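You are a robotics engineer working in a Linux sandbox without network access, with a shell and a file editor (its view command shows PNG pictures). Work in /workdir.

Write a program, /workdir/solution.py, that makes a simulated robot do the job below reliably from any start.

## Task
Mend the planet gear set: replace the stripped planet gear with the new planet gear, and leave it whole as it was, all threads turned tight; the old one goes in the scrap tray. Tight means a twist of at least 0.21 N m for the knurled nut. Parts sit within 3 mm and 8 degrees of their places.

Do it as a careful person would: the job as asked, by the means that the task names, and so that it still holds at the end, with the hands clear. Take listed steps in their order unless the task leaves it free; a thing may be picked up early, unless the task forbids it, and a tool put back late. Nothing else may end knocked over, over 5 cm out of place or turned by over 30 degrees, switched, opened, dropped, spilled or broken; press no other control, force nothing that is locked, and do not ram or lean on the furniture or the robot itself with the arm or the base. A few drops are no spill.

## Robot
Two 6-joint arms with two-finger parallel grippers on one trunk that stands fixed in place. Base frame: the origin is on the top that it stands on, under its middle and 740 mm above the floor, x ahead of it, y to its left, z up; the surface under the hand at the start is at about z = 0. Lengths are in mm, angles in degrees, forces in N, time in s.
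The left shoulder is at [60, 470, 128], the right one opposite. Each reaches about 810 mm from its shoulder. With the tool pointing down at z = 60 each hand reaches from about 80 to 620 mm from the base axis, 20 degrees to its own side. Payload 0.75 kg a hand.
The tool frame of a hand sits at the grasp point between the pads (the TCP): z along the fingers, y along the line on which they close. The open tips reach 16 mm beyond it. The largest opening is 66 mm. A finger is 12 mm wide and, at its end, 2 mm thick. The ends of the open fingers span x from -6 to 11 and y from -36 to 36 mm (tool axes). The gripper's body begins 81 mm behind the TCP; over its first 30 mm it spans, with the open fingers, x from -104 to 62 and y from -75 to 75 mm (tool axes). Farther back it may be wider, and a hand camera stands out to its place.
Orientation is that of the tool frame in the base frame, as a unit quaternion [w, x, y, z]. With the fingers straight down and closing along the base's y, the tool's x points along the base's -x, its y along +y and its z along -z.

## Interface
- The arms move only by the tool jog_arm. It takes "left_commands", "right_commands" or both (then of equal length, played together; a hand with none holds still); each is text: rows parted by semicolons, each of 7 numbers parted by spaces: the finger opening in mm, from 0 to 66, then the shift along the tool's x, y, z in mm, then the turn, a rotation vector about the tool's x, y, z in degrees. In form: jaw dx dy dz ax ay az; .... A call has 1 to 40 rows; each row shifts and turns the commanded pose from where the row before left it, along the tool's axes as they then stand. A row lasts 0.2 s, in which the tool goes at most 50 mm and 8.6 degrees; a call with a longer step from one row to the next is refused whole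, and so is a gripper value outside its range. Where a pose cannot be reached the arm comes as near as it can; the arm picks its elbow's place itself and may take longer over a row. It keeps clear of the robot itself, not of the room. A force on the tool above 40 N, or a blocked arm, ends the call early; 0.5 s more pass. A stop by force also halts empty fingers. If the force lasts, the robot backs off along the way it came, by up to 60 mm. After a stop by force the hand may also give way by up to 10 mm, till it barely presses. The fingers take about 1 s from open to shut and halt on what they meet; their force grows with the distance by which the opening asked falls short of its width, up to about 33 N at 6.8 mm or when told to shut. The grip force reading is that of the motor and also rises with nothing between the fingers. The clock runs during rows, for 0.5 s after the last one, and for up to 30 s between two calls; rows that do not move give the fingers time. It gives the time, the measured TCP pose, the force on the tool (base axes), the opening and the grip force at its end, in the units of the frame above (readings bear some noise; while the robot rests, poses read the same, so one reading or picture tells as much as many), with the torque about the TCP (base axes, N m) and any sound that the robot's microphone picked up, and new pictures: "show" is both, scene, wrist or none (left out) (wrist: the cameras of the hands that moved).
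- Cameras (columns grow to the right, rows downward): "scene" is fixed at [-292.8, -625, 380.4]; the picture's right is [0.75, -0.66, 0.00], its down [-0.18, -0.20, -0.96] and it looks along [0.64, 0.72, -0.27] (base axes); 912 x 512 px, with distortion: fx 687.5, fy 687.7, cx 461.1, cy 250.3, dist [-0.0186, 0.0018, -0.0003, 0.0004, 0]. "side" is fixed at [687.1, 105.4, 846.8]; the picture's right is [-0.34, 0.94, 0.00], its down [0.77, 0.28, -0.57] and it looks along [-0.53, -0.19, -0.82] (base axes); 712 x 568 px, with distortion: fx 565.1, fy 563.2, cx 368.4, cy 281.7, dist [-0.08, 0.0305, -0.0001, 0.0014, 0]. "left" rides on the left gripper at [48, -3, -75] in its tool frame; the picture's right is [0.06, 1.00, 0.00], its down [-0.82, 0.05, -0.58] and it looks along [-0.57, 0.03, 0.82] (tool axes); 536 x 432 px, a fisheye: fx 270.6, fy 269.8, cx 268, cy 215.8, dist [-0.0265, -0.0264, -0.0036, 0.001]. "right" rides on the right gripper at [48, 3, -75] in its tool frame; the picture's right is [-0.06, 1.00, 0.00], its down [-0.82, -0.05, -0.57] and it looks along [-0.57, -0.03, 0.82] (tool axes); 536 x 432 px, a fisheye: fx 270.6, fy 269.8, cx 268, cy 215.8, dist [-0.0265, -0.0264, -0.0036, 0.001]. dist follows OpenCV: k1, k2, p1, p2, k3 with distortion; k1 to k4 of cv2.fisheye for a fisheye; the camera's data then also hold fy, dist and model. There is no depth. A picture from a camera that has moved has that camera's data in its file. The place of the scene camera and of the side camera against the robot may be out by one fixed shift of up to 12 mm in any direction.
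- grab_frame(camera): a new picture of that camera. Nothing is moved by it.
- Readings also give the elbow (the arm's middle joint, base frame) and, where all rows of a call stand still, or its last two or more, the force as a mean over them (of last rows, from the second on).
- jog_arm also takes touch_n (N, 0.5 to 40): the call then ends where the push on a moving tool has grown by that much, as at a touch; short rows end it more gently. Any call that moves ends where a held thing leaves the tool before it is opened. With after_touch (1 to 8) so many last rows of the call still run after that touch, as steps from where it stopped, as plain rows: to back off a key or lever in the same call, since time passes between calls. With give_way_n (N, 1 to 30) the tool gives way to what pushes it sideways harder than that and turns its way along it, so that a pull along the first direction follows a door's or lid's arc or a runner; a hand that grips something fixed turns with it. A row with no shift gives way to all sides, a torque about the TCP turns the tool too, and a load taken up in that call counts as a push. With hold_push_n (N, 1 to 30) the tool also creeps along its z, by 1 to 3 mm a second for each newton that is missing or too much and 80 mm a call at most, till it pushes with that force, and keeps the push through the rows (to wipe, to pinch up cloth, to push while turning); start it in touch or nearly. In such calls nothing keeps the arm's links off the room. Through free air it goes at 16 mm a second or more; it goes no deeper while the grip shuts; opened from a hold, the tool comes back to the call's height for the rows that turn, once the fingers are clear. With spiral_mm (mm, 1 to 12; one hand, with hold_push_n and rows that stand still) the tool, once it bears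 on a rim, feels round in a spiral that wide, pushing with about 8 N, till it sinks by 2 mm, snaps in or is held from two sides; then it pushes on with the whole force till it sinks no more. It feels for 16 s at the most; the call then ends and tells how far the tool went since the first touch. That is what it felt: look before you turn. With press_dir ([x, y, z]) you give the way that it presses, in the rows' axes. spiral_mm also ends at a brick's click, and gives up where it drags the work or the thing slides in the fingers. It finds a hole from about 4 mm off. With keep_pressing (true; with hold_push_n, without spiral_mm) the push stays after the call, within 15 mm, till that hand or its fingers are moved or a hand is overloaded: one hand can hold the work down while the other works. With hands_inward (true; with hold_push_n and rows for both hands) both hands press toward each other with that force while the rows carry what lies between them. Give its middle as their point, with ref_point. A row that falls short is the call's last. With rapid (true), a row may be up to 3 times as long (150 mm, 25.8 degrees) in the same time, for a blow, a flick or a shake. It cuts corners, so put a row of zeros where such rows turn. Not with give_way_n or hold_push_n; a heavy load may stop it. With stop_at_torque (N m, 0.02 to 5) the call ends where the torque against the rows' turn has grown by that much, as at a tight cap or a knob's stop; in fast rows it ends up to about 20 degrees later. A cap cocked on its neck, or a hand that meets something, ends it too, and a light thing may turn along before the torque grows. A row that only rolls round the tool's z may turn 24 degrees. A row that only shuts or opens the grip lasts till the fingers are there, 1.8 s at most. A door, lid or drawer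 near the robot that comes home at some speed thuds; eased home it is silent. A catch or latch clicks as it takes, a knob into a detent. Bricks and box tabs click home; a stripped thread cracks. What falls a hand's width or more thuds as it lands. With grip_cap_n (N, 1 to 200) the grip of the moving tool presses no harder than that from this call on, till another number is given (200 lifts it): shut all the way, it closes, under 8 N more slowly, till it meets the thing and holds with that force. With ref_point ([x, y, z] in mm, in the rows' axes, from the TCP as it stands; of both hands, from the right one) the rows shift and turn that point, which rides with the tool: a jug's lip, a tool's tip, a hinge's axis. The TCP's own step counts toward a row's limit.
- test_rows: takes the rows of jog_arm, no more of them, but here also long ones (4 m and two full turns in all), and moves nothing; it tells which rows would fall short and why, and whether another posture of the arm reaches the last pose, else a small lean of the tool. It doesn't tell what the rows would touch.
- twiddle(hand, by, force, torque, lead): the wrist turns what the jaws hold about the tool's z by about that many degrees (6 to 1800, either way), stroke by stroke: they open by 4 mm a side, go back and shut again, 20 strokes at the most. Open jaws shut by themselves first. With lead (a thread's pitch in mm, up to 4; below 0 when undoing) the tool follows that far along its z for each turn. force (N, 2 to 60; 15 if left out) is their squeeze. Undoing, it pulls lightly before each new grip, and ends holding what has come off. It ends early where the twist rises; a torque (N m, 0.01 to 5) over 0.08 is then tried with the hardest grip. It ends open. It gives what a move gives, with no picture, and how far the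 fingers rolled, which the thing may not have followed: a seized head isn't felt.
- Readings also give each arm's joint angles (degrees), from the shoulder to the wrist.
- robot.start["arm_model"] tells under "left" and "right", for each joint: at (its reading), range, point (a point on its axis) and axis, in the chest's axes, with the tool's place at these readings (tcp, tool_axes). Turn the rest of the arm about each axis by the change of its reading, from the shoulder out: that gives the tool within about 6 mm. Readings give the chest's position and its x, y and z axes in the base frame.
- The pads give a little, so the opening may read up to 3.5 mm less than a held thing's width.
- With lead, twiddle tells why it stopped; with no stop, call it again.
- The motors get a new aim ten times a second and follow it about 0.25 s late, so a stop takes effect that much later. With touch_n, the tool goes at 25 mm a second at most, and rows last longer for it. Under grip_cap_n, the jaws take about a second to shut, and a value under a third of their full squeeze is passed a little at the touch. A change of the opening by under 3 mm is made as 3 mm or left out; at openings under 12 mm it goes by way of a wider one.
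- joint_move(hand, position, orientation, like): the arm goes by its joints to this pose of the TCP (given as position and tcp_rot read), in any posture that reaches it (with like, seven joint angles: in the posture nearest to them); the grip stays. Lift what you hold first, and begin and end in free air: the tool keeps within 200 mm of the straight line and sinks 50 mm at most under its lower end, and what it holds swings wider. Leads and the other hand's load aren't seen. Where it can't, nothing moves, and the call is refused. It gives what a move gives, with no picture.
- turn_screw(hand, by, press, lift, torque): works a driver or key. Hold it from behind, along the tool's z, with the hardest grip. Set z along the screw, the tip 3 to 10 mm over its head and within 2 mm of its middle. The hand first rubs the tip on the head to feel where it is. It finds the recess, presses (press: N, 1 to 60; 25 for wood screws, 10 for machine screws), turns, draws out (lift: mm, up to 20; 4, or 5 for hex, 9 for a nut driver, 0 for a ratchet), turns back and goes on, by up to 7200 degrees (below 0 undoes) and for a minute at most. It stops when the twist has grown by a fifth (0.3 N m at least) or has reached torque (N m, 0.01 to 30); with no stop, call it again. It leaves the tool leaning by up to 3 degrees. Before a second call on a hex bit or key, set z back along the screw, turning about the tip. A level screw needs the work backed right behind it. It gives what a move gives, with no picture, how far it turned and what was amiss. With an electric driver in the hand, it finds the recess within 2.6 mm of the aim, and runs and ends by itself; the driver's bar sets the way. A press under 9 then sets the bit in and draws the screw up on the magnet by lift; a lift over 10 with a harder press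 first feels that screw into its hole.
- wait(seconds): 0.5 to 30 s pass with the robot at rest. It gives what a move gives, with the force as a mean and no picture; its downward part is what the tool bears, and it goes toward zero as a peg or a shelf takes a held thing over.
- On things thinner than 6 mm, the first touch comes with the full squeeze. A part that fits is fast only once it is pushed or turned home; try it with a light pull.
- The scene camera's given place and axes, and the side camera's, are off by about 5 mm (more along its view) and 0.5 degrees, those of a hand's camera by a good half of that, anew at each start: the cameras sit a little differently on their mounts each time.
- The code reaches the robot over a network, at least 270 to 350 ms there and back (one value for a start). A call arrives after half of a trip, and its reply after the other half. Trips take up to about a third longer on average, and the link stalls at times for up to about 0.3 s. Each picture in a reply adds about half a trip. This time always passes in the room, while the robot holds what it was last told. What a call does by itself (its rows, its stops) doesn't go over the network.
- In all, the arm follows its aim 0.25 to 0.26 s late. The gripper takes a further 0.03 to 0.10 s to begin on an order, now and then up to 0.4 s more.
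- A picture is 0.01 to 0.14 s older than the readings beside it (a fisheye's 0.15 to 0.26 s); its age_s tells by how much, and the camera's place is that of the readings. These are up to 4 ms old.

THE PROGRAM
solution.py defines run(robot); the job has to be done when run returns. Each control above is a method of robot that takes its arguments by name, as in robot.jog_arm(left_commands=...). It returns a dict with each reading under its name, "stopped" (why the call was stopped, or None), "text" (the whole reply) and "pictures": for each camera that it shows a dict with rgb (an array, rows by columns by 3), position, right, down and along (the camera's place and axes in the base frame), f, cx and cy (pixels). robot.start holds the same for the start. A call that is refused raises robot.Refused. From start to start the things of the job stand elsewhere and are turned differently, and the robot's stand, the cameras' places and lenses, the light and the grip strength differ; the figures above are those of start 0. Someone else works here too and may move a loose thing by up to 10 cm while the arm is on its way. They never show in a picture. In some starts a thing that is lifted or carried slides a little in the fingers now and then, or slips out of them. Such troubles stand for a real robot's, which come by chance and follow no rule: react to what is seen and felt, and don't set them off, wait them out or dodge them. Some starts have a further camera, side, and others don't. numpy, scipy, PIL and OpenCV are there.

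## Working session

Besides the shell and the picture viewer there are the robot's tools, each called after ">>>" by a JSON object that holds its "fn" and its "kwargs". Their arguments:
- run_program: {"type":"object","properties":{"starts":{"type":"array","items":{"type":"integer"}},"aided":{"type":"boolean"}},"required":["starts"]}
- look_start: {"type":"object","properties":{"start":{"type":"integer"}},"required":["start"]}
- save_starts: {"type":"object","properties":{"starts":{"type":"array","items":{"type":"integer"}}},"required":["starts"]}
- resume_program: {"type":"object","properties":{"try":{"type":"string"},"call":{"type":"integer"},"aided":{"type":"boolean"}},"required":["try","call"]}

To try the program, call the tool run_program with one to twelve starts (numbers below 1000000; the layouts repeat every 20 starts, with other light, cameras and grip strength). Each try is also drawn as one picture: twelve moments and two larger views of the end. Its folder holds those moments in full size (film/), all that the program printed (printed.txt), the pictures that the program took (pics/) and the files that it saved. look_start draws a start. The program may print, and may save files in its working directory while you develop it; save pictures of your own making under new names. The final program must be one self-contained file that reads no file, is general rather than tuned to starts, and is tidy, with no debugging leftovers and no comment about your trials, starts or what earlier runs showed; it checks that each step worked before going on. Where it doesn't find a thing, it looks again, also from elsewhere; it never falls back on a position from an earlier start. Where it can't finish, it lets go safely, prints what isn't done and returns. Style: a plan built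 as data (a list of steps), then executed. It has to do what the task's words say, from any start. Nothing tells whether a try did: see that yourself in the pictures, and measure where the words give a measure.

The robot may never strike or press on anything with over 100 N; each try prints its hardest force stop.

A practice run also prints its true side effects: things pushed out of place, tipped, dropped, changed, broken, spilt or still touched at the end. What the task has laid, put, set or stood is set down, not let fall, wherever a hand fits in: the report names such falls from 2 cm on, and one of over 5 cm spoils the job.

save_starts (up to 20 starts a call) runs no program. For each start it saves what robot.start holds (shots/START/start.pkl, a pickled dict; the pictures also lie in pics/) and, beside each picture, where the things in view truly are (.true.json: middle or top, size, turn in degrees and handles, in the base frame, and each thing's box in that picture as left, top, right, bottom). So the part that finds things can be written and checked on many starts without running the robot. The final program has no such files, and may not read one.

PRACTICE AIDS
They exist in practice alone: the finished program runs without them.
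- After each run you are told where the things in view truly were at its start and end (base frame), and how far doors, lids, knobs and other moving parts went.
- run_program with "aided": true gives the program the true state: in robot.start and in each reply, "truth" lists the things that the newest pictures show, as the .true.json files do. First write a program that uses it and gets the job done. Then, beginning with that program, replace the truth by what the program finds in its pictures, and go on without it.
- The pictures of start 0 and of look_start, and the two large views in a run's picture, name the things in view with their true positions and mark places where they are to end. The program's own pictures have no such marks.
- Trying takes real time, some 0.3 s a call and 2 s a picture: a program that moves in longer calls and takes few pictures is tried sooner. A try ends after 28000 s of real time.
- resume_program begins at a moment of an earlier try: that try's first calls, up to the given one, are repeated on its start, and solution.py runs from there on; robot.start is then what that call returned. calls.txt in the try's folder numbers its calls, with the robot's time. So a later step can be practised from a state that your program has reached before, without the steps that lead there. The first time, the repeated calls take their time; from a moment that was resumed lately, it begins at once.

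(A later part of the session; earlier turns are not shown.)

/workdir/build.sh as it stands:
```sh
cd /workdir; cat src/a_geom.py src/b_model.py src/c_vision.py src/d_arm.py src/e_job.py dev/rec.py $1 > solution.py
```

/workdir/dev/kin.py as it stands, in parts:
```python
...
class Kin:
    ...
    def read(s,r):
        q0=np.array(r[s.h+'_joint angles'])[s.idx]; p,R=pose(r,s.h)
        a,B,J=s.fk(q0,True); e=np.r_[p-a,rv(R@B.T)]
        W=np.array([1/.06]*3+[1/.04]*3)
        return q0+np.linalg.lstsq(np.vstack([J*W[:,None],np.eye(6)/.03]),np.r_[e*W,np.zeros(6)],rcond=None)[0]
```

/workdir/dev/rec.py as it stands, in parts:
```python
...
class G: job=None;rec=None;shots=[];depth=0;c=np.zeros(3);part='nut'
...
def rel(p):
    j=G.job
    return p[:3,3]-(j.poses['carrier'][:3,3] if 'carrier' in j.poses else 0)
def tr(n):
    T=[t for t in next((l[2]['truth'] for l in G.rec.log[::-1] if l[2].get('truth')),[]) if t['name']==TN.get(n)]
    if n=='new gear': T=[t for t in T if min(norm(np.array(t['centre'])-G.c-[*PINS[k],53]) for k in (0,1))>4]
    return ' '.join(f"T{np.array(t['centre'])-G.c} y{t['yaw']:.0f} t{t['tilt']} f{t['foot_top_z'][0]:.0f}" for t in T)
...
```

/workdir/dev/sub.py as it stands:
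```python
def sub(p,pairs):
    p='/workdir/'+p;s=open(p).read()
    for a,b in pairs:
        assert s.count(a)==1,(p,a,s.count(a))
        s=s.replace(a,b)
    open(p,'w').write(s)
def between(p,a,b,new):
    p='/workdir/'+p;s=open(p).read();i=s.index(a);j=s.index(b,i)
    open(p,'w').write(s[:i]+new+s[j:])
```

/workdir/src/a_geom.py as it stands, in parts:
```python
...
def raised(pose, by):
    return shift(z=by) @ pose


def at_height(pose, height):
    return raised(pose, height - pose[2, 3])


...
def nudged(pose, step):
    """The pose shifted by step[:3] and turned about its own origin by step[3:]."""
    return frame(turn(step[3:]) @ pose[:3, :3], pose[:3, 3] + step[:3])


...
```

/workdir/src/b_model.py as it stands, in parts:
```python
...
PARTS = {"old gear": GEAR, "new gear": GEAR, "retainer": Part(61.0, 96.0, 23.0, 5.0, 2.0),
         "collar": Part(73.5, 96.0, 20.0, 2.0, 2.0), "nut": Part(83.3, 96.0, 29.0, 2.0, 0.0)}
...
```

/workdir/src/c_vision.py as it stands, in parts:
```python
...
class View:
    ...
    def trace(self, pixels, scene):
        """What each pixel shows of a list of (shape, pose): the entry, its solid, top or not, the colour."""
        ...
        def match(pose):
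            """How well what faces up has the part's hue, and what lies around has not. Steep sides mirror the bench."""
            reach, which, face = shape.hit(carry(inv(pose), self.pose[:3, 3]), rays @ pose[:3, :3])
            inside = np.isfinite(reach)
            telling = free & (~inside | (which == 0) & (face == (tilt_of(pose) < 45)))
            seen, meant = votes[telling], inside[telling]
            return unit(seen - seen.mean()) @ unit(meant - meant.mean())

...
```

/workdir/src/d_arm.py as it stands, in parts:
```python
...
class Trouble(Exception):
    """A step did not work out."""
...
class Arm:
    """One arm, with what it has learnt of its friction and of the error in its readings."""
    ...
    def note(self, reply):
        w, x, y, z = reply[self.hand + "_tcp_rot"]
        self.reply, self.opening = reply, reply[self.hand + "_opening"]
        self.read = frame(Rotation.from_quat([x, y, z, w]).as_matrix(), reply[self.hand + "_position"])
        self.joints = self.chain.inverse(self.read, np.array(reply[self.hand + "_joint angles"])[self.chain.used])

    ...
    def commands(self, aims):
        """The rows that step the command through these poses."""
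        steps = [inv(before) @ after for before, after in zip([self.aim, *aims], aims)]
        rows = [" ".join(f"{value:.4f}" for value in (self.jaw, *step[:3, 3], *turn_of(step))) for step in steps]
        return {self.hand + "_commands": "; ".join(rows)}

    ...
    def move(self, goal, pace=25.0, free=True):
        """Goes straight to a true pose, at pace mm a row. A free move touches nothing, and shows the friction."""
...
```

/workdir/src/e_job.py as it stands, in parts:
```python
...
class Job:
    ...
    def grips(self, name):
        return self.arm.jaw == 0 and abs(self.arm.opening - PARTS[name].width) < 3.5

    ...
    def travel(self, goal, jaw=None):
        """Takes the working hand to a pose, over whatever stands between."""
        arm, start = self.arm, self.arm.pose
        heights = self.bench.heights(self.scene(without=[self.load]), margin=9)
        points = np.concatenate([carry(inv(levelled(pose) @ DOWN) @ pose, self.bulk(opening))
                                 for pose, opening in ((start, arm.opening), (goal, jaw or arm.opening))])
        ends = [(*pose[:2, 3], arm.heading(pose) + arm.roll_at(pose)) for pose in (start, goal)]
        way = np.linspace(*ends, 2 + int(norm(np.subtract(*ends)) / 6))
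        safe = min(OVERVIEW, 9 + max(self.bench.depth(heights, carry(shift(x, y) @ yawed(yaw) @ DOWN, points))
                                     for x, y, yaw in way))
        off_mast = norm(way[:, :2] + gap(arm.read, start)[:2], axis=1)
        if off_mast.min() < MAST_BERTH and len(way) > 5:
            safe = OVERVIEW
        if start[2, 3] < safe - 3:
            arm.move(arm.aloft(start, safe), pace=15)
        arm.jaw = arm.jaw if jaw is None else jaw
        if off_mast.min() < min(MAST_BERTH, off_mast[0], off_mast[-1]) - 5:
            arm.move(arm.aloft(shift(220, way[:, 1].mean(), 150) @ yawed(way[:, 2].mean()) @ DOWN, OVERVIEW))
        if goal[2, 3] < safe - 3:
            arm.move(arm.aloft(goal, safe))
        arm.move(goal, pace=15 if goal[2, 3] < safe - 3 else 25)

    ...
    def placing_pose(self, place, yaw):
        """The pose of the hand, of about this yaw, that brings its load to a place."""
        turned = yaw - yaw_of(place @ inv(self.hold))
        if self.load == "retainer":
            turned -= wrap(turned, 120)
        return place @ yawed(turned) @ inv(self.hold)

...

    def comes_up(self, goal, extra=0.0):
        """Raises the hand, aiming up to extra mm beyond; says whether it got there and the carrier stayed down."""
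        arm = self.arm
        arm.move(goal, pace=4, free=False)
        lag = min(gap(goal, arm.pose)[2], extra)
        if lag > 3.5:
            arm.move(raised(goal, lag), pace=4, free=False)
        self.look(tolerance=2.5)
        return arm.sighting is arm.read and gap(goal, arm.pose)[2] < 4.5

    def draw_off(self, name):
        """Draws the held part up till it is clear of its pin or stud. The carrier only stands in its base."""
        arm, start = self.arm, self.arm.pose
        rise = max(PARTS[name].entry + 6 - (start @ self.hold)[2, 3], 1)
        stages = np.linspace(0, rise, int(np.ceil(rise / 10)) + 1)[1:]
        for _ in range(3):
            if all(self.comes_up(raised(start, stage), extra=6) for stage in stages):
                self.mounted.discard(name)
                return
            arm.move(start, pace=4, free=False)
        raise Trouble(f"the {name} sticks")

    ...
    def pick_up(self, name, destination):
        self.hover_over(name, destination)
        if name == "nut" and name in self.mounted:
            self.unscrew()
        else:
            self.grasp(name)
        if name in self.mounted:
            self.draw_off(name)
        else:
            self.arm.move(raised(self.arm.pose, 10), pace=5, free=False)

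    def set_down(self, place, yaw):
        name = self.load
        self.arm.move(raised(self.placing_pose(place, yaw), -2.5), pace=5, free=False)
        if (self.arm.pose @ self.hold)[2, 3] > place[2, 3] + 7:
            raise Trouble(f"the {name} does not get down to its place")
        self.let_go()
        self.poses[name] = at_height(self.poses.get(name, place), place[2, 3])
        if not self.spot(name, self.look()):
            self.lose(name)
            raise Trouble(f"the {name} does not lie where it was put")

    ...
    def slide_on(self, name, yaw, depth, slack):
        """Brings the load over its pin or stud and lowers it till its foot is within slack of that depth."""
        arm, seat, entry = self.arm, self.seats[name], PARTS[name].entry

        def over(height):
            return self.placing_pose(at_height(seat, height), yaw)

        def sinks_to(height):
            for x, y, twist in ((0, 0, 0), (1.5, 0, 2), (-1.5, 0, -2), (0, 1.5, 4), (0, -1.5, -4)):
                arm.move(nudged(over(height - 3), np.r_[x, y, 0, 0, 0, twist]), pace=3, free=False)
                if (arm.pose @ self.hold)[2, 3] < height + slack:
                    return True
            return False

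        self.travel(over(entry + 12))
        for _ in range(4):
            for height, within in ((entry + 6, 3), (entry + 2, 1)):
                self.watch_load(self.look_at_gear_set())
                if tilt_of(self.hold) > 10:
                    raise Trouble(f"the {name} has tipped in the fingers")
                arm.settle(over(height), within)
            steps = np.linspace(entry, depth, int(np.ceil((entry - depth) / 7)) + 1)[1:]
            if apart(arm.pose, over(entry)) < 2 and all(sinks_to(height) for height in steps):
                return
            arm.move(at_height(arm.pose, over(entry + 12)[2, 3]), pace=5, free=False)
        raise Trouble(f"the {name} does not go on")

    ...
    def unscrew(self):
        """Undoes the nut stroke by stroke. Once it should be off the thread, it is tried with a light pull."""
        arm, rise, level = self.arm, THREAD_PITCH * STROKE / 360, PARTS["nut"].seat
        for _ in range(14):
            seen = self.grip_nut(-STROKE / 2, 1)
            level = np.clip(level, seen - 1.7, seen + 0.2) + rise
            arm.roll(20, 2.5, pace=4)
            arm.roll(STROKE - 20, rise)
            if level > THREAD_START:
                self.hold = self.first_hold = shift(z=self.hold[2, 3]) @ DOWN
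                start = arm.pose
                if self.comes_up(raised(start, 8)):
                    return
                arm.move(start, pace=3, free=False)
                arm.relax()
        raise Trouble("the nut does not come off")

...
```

```bash
cd /workdir && grep -n "free=False" src/*.py && cat > /tmp/e.py <<'EOF'
exec(open('dev/sub.py').read())
sub('src/e_job.py',[('''    def comes_up(self''','''    def ease(self, goal, pace):
        """A slow move in which the load may touch something, and has to stay in the fingers."""
        self.arm.move(goal, pace, free=False)
        if not self.grips(self.load):
            raise Trouble(f"the {self.load} has slipped out of the fingers")

    def comes_up(self'''),
("arm.move(goal, pace=4, free=False)","self.ease(goal, pace=4)"),
("arm.move(raised(goal, lag), pace=4, free=False)","self.ease(raised(goal, lag), pace=4)"),
("arm.move(start, pace=4, free=False)","self.ease(start, pace=4)"),
("        arm, start = self.arm, self.arm.pose\n        rise =","        start = self.arm.pose\n        rise ="),
("self.arm.move(raised(self.arm.pose, 10), pace=5, free=False)","self.ease(raised(self.arm.pose, 10), pace=5)"),
("self.arm.move(raised(self.placing_pose(place, yaw), -2.5), pace=5, free=False)","self.ease(raised(self.placing_pose(place, yaw), -2.5), pace=5)"),
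("arm.move(nudged(over(height - 3), np.r_[x, y, 0, 0, 0, twist]), pace=3, free=False)","self.ease(nudged(over(height - 3), np.r_[x, y, 0, 0, 0, twist]), pace=3)"),
("arm.move(at_height(arm.pose, over(entry + 12)[2, 3]), pace=5, free=False)","self.ease(at_height(arm.pose, over(entry + 12)[2, 3]), pace=5)"),
("arm.move(start, pace=3, free=False)","self.ease(start, pace=3)"),
])
EOF
python /tmp/e.py && grep -n "free=False" src/*.py; sh build.sh; python -c "import solution"; grep -l "TROUBLE" runs/0[12]*/trace.txt | while read f; do echo $f $(grep -h TROUBLE $f | head -1 | cut -c1-130); done | cut -c6-190 | tail -22
```

```text
src/e_job.py:387:        arm.move(goal, pace=4, free=False)
src/e_job.py:390:            arm.move(raised(goal, lag), pace=4, free=False)
src/e_job.py:403:            arm.move(start, pace=4, free=False)
src/e_job.py:462:            self.arm.move(raised(self.arm.pose, 10), pace=5, free=False)
src/e_job.py:466:        self.arm.move(raised(self.placing_pose(place, yaw), -2.5), pace=5, free=False)
src/e_job.py:506:                arm.move(nudged(over(height - 3), np.r_[x, y, 0, 0, 0, twist]), pace=3, free=False)
src/e_job.py:521:            arm.move(at_height(arm.pose, over(entry + 12)[2, 3]), pace=5, free=False)
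src/e_job.py:560:                arm.move(start, pace=3, free=False)
src/e_job.py:386:        self.arm.move(goal, pace, free=False)
016_start7/trace.txt 84 TROUBLE lay_down the collar does not lie where it was put r[-116.3 2. 53.7] y-150 t33.7 o33.8 g0 F[-0. -1. -7.] q0.05 T[-108.
017_start7/trace.txt 21 TROUBLE pick_up the collar is not between the fingers r[55.7 68.1 19.5] y63 t0.1 o34.0 g0 F[ -8. -12. 0.] q0.02 T[55. 66. 11.]
018_start3/trace.txt 19 TROUBLE pick_up the hand has no room at the collar r[-44.2 -6.5 220.3] y84 t0.1 o66.1 g0 F[ 2. 12. 3.] q-0.01 T[-76. 52. 11.]
019_start7/trace.txt 33 TROUBLE lay_down the collar does not lie where it was put r[-120.5 -4.4 55.7] y-150 t37.6 o33.6 g0 F[-0. -1. -7.] q0.07 T[-119
020_start5/trace.txt 23 TROUBLE pick_up the old gear is not between the fingers r[-76.4 3.5 47.2] y179 t17.2 o57.0 g0 F[ 0. -9. 28.] q-0.46 T[-80. -5.
022_start66/trace.txt 265 TROUBLE put_on the collar is not on its seat r[ -0.7 3.5 125.5] y90 t0.4 o34.3 g0 F[-1. -0. -4.] q-0.02 T[ 0. 0. 79.] y-90 t0
022_start75/trace.txt 274 TROUBLE slide_on stopped in row 26 (right hand): the held thing left the tool; the commanded pose is now the measured one r[
023_start0/trace.txt 191 TROUBLE scrap test drop l[-14.3 175. 151.7] y-15 t0.4 o0.0 g26 F[-2. 1. 1.] q-0.04 T[-14. 243. 11.] y-17 t0 f4
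023_start13/trace.txt 175 TROUBLE scrap test drop l[-22.7 220.1 153.5] y0 t0.1 o0.0 g23 F[-0. -1. 4.] q-0.01 T[-21. 244. 26.] y-179 t90 f-4
023_start16/trace.txt 171 TROUBLE scrap test drop l[-25.1 198.6 151.3] y0 t0.1 o0.0 g26 F[ 1. -0. 1.] q-0.00 T[-27. 198. 11.] y-150 t0 f4
023_start19/trace.txt 190 TROUBLE scrap test drop l[-13.8 192.1 150.4] y-15 t0.1 o0.0 g26 F[-0. 8. -2.] q0.01 T[-14. 192. 11.] y-28 t0 f4
023_start2/trace.txt 173 TROUBLE scrap test drop l[-19.1 221. 153.4] y-0 t0.3 o0.0 g23 F[ 0. -1. 4.] q0.01 T[-20. 222. 11.] y-150 t0 f4
023_start4/trace.txt 200 TROUBLE scrap test drop l[-10.7 211.8 152.7] y-15 t0.3 o0.0 g26 F[-4. 4. -1.] q-0.00 T[-12. 219. 11.] y-14 t0 f4
024_start86/trace.txt 95 TROUBLE lay_down stopped in row 15 (right hand): the held thing left the tool; the commanded pose is now the measured one r[
024_start91/trace.txt 135 TROUBLE pick_up stopped in row 6 (right hand): the held thing left the tool; the commanded pose is now the measured one r[ 0
025_start103/trace.txt 147 TROUBLE pick_up a place is out of the arm's reach l[-17.2 21.6 217.7] y-82 t0.1 o66.0 g0 F[-3. 17. -7.] q0.03 T[-17. -30. 53
025_start104/trace.txt 210 TROUBLE slide_on stopped in row 7 (right hand): the held thing left the tool; the commanded pose is now the measured one r[
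025_start112/trace.txt 264 TROUBLE pick_up the hand has no room at the new gear r[ -13.5 -168.7 249.9] y0 t0.2 o66.0 g0 F[ 0. 2. -5.] q0.02 T[127. 75.
026_start119/trace.txt 313 TROUBLE slide_on stopped in row 9 (right hand): the held thing left the tool; the commanded pose is now the measured one r[
026_start128/trace.txt 118 TROUBLE lay_down the collar does not lie where it was put l[ 0.6 98. 50.9] y-75 t0.4 o33.5 g0 F[-1. 1. -5.] q-0.02 T[ 0. 99.
026_start139/trace.txt 15 TROUBLE survey the stripped gear cannot be told from the others r[ 0.1 0.6 220.1] y-58 t0.3 o66.1 g0 F[-1. -4. -4.] q0.03 T[ 0
028_start173/trace.txt 121 TROUBLE pick_up the collar sticks r[ 0.2 1.6 100.2] y75 t0.1 o11.0 g33 F[ 0. -0. 21.] q0.00 T[ 0. 0. 79.] y-112 t0 f74
```

```bash
cd /workdir && cat runs/014_*/printed.txt | cut -c1-90 | grep " at " | sed 's/call.*//' | tr -s ' ' | sort | paste - - | column -t -s$'\t'
```

```text
bash: column: command not found
```

```bash
cd /workdir && cat runs/014_*/printed.txt | cut -c1-90 | grep " at " | sed 's/call.*//' | tr -s ' ' | sort | paste - -; for r in 022_start75 024_start86 024_start91 025_start104 026_start119; do grep -h -m1 TROUBLE runs/$r/trace.txt | sed 's/.*measured one//'; done
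```

```text
collar at 34 221 -> T[-43. -9. 55.] y-126 t90 f40 	collar at 36 18 -> T[ 34. 10. 108.] y-92 t0 f103 
collar at 43 192 -> T[-76. 52. 11.] y35 t90 f-1 	collar at 52 26 -> T[ 70. 142. 5.] y146 t0 f0 
collar at 52 26 -> T[55. 66. 11.] y154 t90 f-1 	collar at 53 162 -> T[-91. 14. 5.] y155 t0 f0 
collar at 64 91 -> T[ 3. 127. 5.] y-169 t0 f0 	collar at 65 59 -> T[ 34. 147. 11.] y-179 t141 f0 
nut at 37 143 -> T[-128. -13. 6.] y-58 t180 f0 	nut at 48 168 -> T[-241. 17. 15.] y-177 t90 f-4 
nut at 52 261 -> T[ 11. -84. 6.] y154 t180 f0 	old gear at 10 339 -> T[ 20. -104. 7.] y-55 t0 f0 
old gear at 17 156 -> T[-80. -5. 7.] y-170 t180 f0 	retainer at 17 138 -> T[56. 49. 21.] y-62 t58 f-24 
 r[ 8.9 -29.6 125.1] y179 t0.4 o0.0 g23 F[-1. -3. -2.] q-0.02 T[-138. -135. 15.] y-170 t90 f-4
 r[ -0.3 -44.5 122.1] y172 t0.2 o0.0 g26 F[-2. -6. -2.] q-0.04 T[106. -28. 6.] y-100 t180 f0
 r[ 0. 0.6 105.8] y60 t0.1 o11.2 g33 F[ 1. 4. -3.] q0.01 T[ 8. 1. 74.] y-82 t0 f68
 r[ -0.2 -142.1 122.3] y21 t0.3 o0.0 g25 F[-2. -2. -1.] q-0.00 T[ -1. -161. 7.] y77 t0 f0
 r[ 2. -115.1 103.8] y75 t0.3 o0.0 g23 F[-1. -1. -1.] q0.01 T[ -1. -114. 6.] y-73 t0 f0
```

```bash
cd /workdir && cat > /tmp/t.py <<'EOF'
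import glob,re,numpy as np
for f in sorted(glob.glob('runs/0[12]*/trace.txt')):
    last={}
    for l in open(f):
        m=re.match(r'(\d+) +spot ([a-z ]+) (True|False).*?T\[([^\]]*)\]',l)
        if re.match(r'\d+ +jaw 0',l): last={k:v for k,v in last.items() if k!=cur}
        if m:
            cur=m[2];p=np.array(m[4].split(),float)
            if cur in last and np.linalg.norm(p-last[cur])>8 and p[2]<20 and last[cur][2]<20: print(f,m[1],cur,m[3],last[cur],p)
            last[cur]=p
        m=re.match(r'(\d+) +onpin ([a-z ]+) (True|False)',l)
        if m: cur=m[2]
EOF
python /tmp/t.py
```

```text
runs/012_start25/trace.txt 235 collar True [114.  48.   5.] [ 96. -45.   5.]
runs/012_start32/trace.txt 219 retainer True [146. -77.   7.] [105.   9.   7.]
runs/013_start42/trace.txt 184 new gear True [ -49. -219.    7.] [-124. -285.    7.]
runs/013_start54/trace.txt 276 nut True [ -14. -115.    6.] [-104. -117.    6.]
runs/022_start64/trace.txt 208 new gear True [   6. -197.    7.] [  59. -141.    7.]
runs/022_start78/trace.txt 177 new gear True [ -16. -135.    7.] [ -42. -209.    7.]
runs/024_start82/trace.txt 189 new gear True [ -49. -219.    7.] [ -93. -249.    7.]
runs/024_start86/trace.txt 217 new gear True [ 108. -267.    7.] [ 102. -204.    7.]
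runs/024_start91/trace.txt 229 new gear True [  98. -147.    7.] [  27. -178.    7.]
runs/024_start97/trace.txt 209 retainer True [-132.  -53.    7.] [-128. -109.    7.]
runs/025_start104/trace.txt 218 new gear True [  -1. -161.    7.] [  40. -203.    7.]
runs/025_start86/trace.txt 209 retainer True [ -71. -179.    7.] [-61. -99.   7.]
runs/026_start119/trace.txt 321 nut True [  -1. -114.    6.] [ -68. -117.    6.]
runs/028_start177/trace.txt 191 new gear True [-178. -239.    7.] [-131. -269.    7.]
```

```bash
cd /workdir && cp -r src bak/src_029 && cat > dev/x_slip.py <<'EOF'

class S: load=None;left=None;n=0;rng=None
_play=Arm.play
def play(a,aims,rest=1,**o):
    j=G.job
    if S.rng is None: S.rng=np.random.default_rng(int(j.robot.start['pictures']['scene']['f']*100))
    if j.load!=S.load:
        S.load=j.load;S.left=S.rng.uniform(20,230) if j.load and S.n<3 and S.rng.random()<.4 else None
    if S.left is not None and a.jaw==0:
        d=np.cumsum([norm(p[:3,3]-q[:3,3]) for p,q in zip([aims[0],*aims],aims)])
        if d[-1]>S.left:
            k=int(np.argmax(d>S.left));S.left=None;S.n+=1
            rows=list(a.commands((aims+aims[-1:]*3)[:k+3]).values())[0].split('; ')
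            rows=[(str(PARTS[j.load].width+5)+' '+r.split(' ',1)[1]) if i>=k else r for i,r in enumerate(rows)]+['0 0 0 0 0 0 0']*3
            for i in range(0,len(rows),40): a.note(a.robot.jog_arm(**{a.hand+'_commands':'; '.join(rows[i:i+40])}))
            a.aim=None
            print('DROP',j.load,len(G.rec.log),rel(a.pose).round(),tr(j.load))
            raise Trouble('test')
        S.left-=d[-1]
    return _play(a,aims,rest,**o)
Arm.play=play
EOF
sh build.sh dev/x_slip.py; python -c "import solution"
```

```text
(no output)
```

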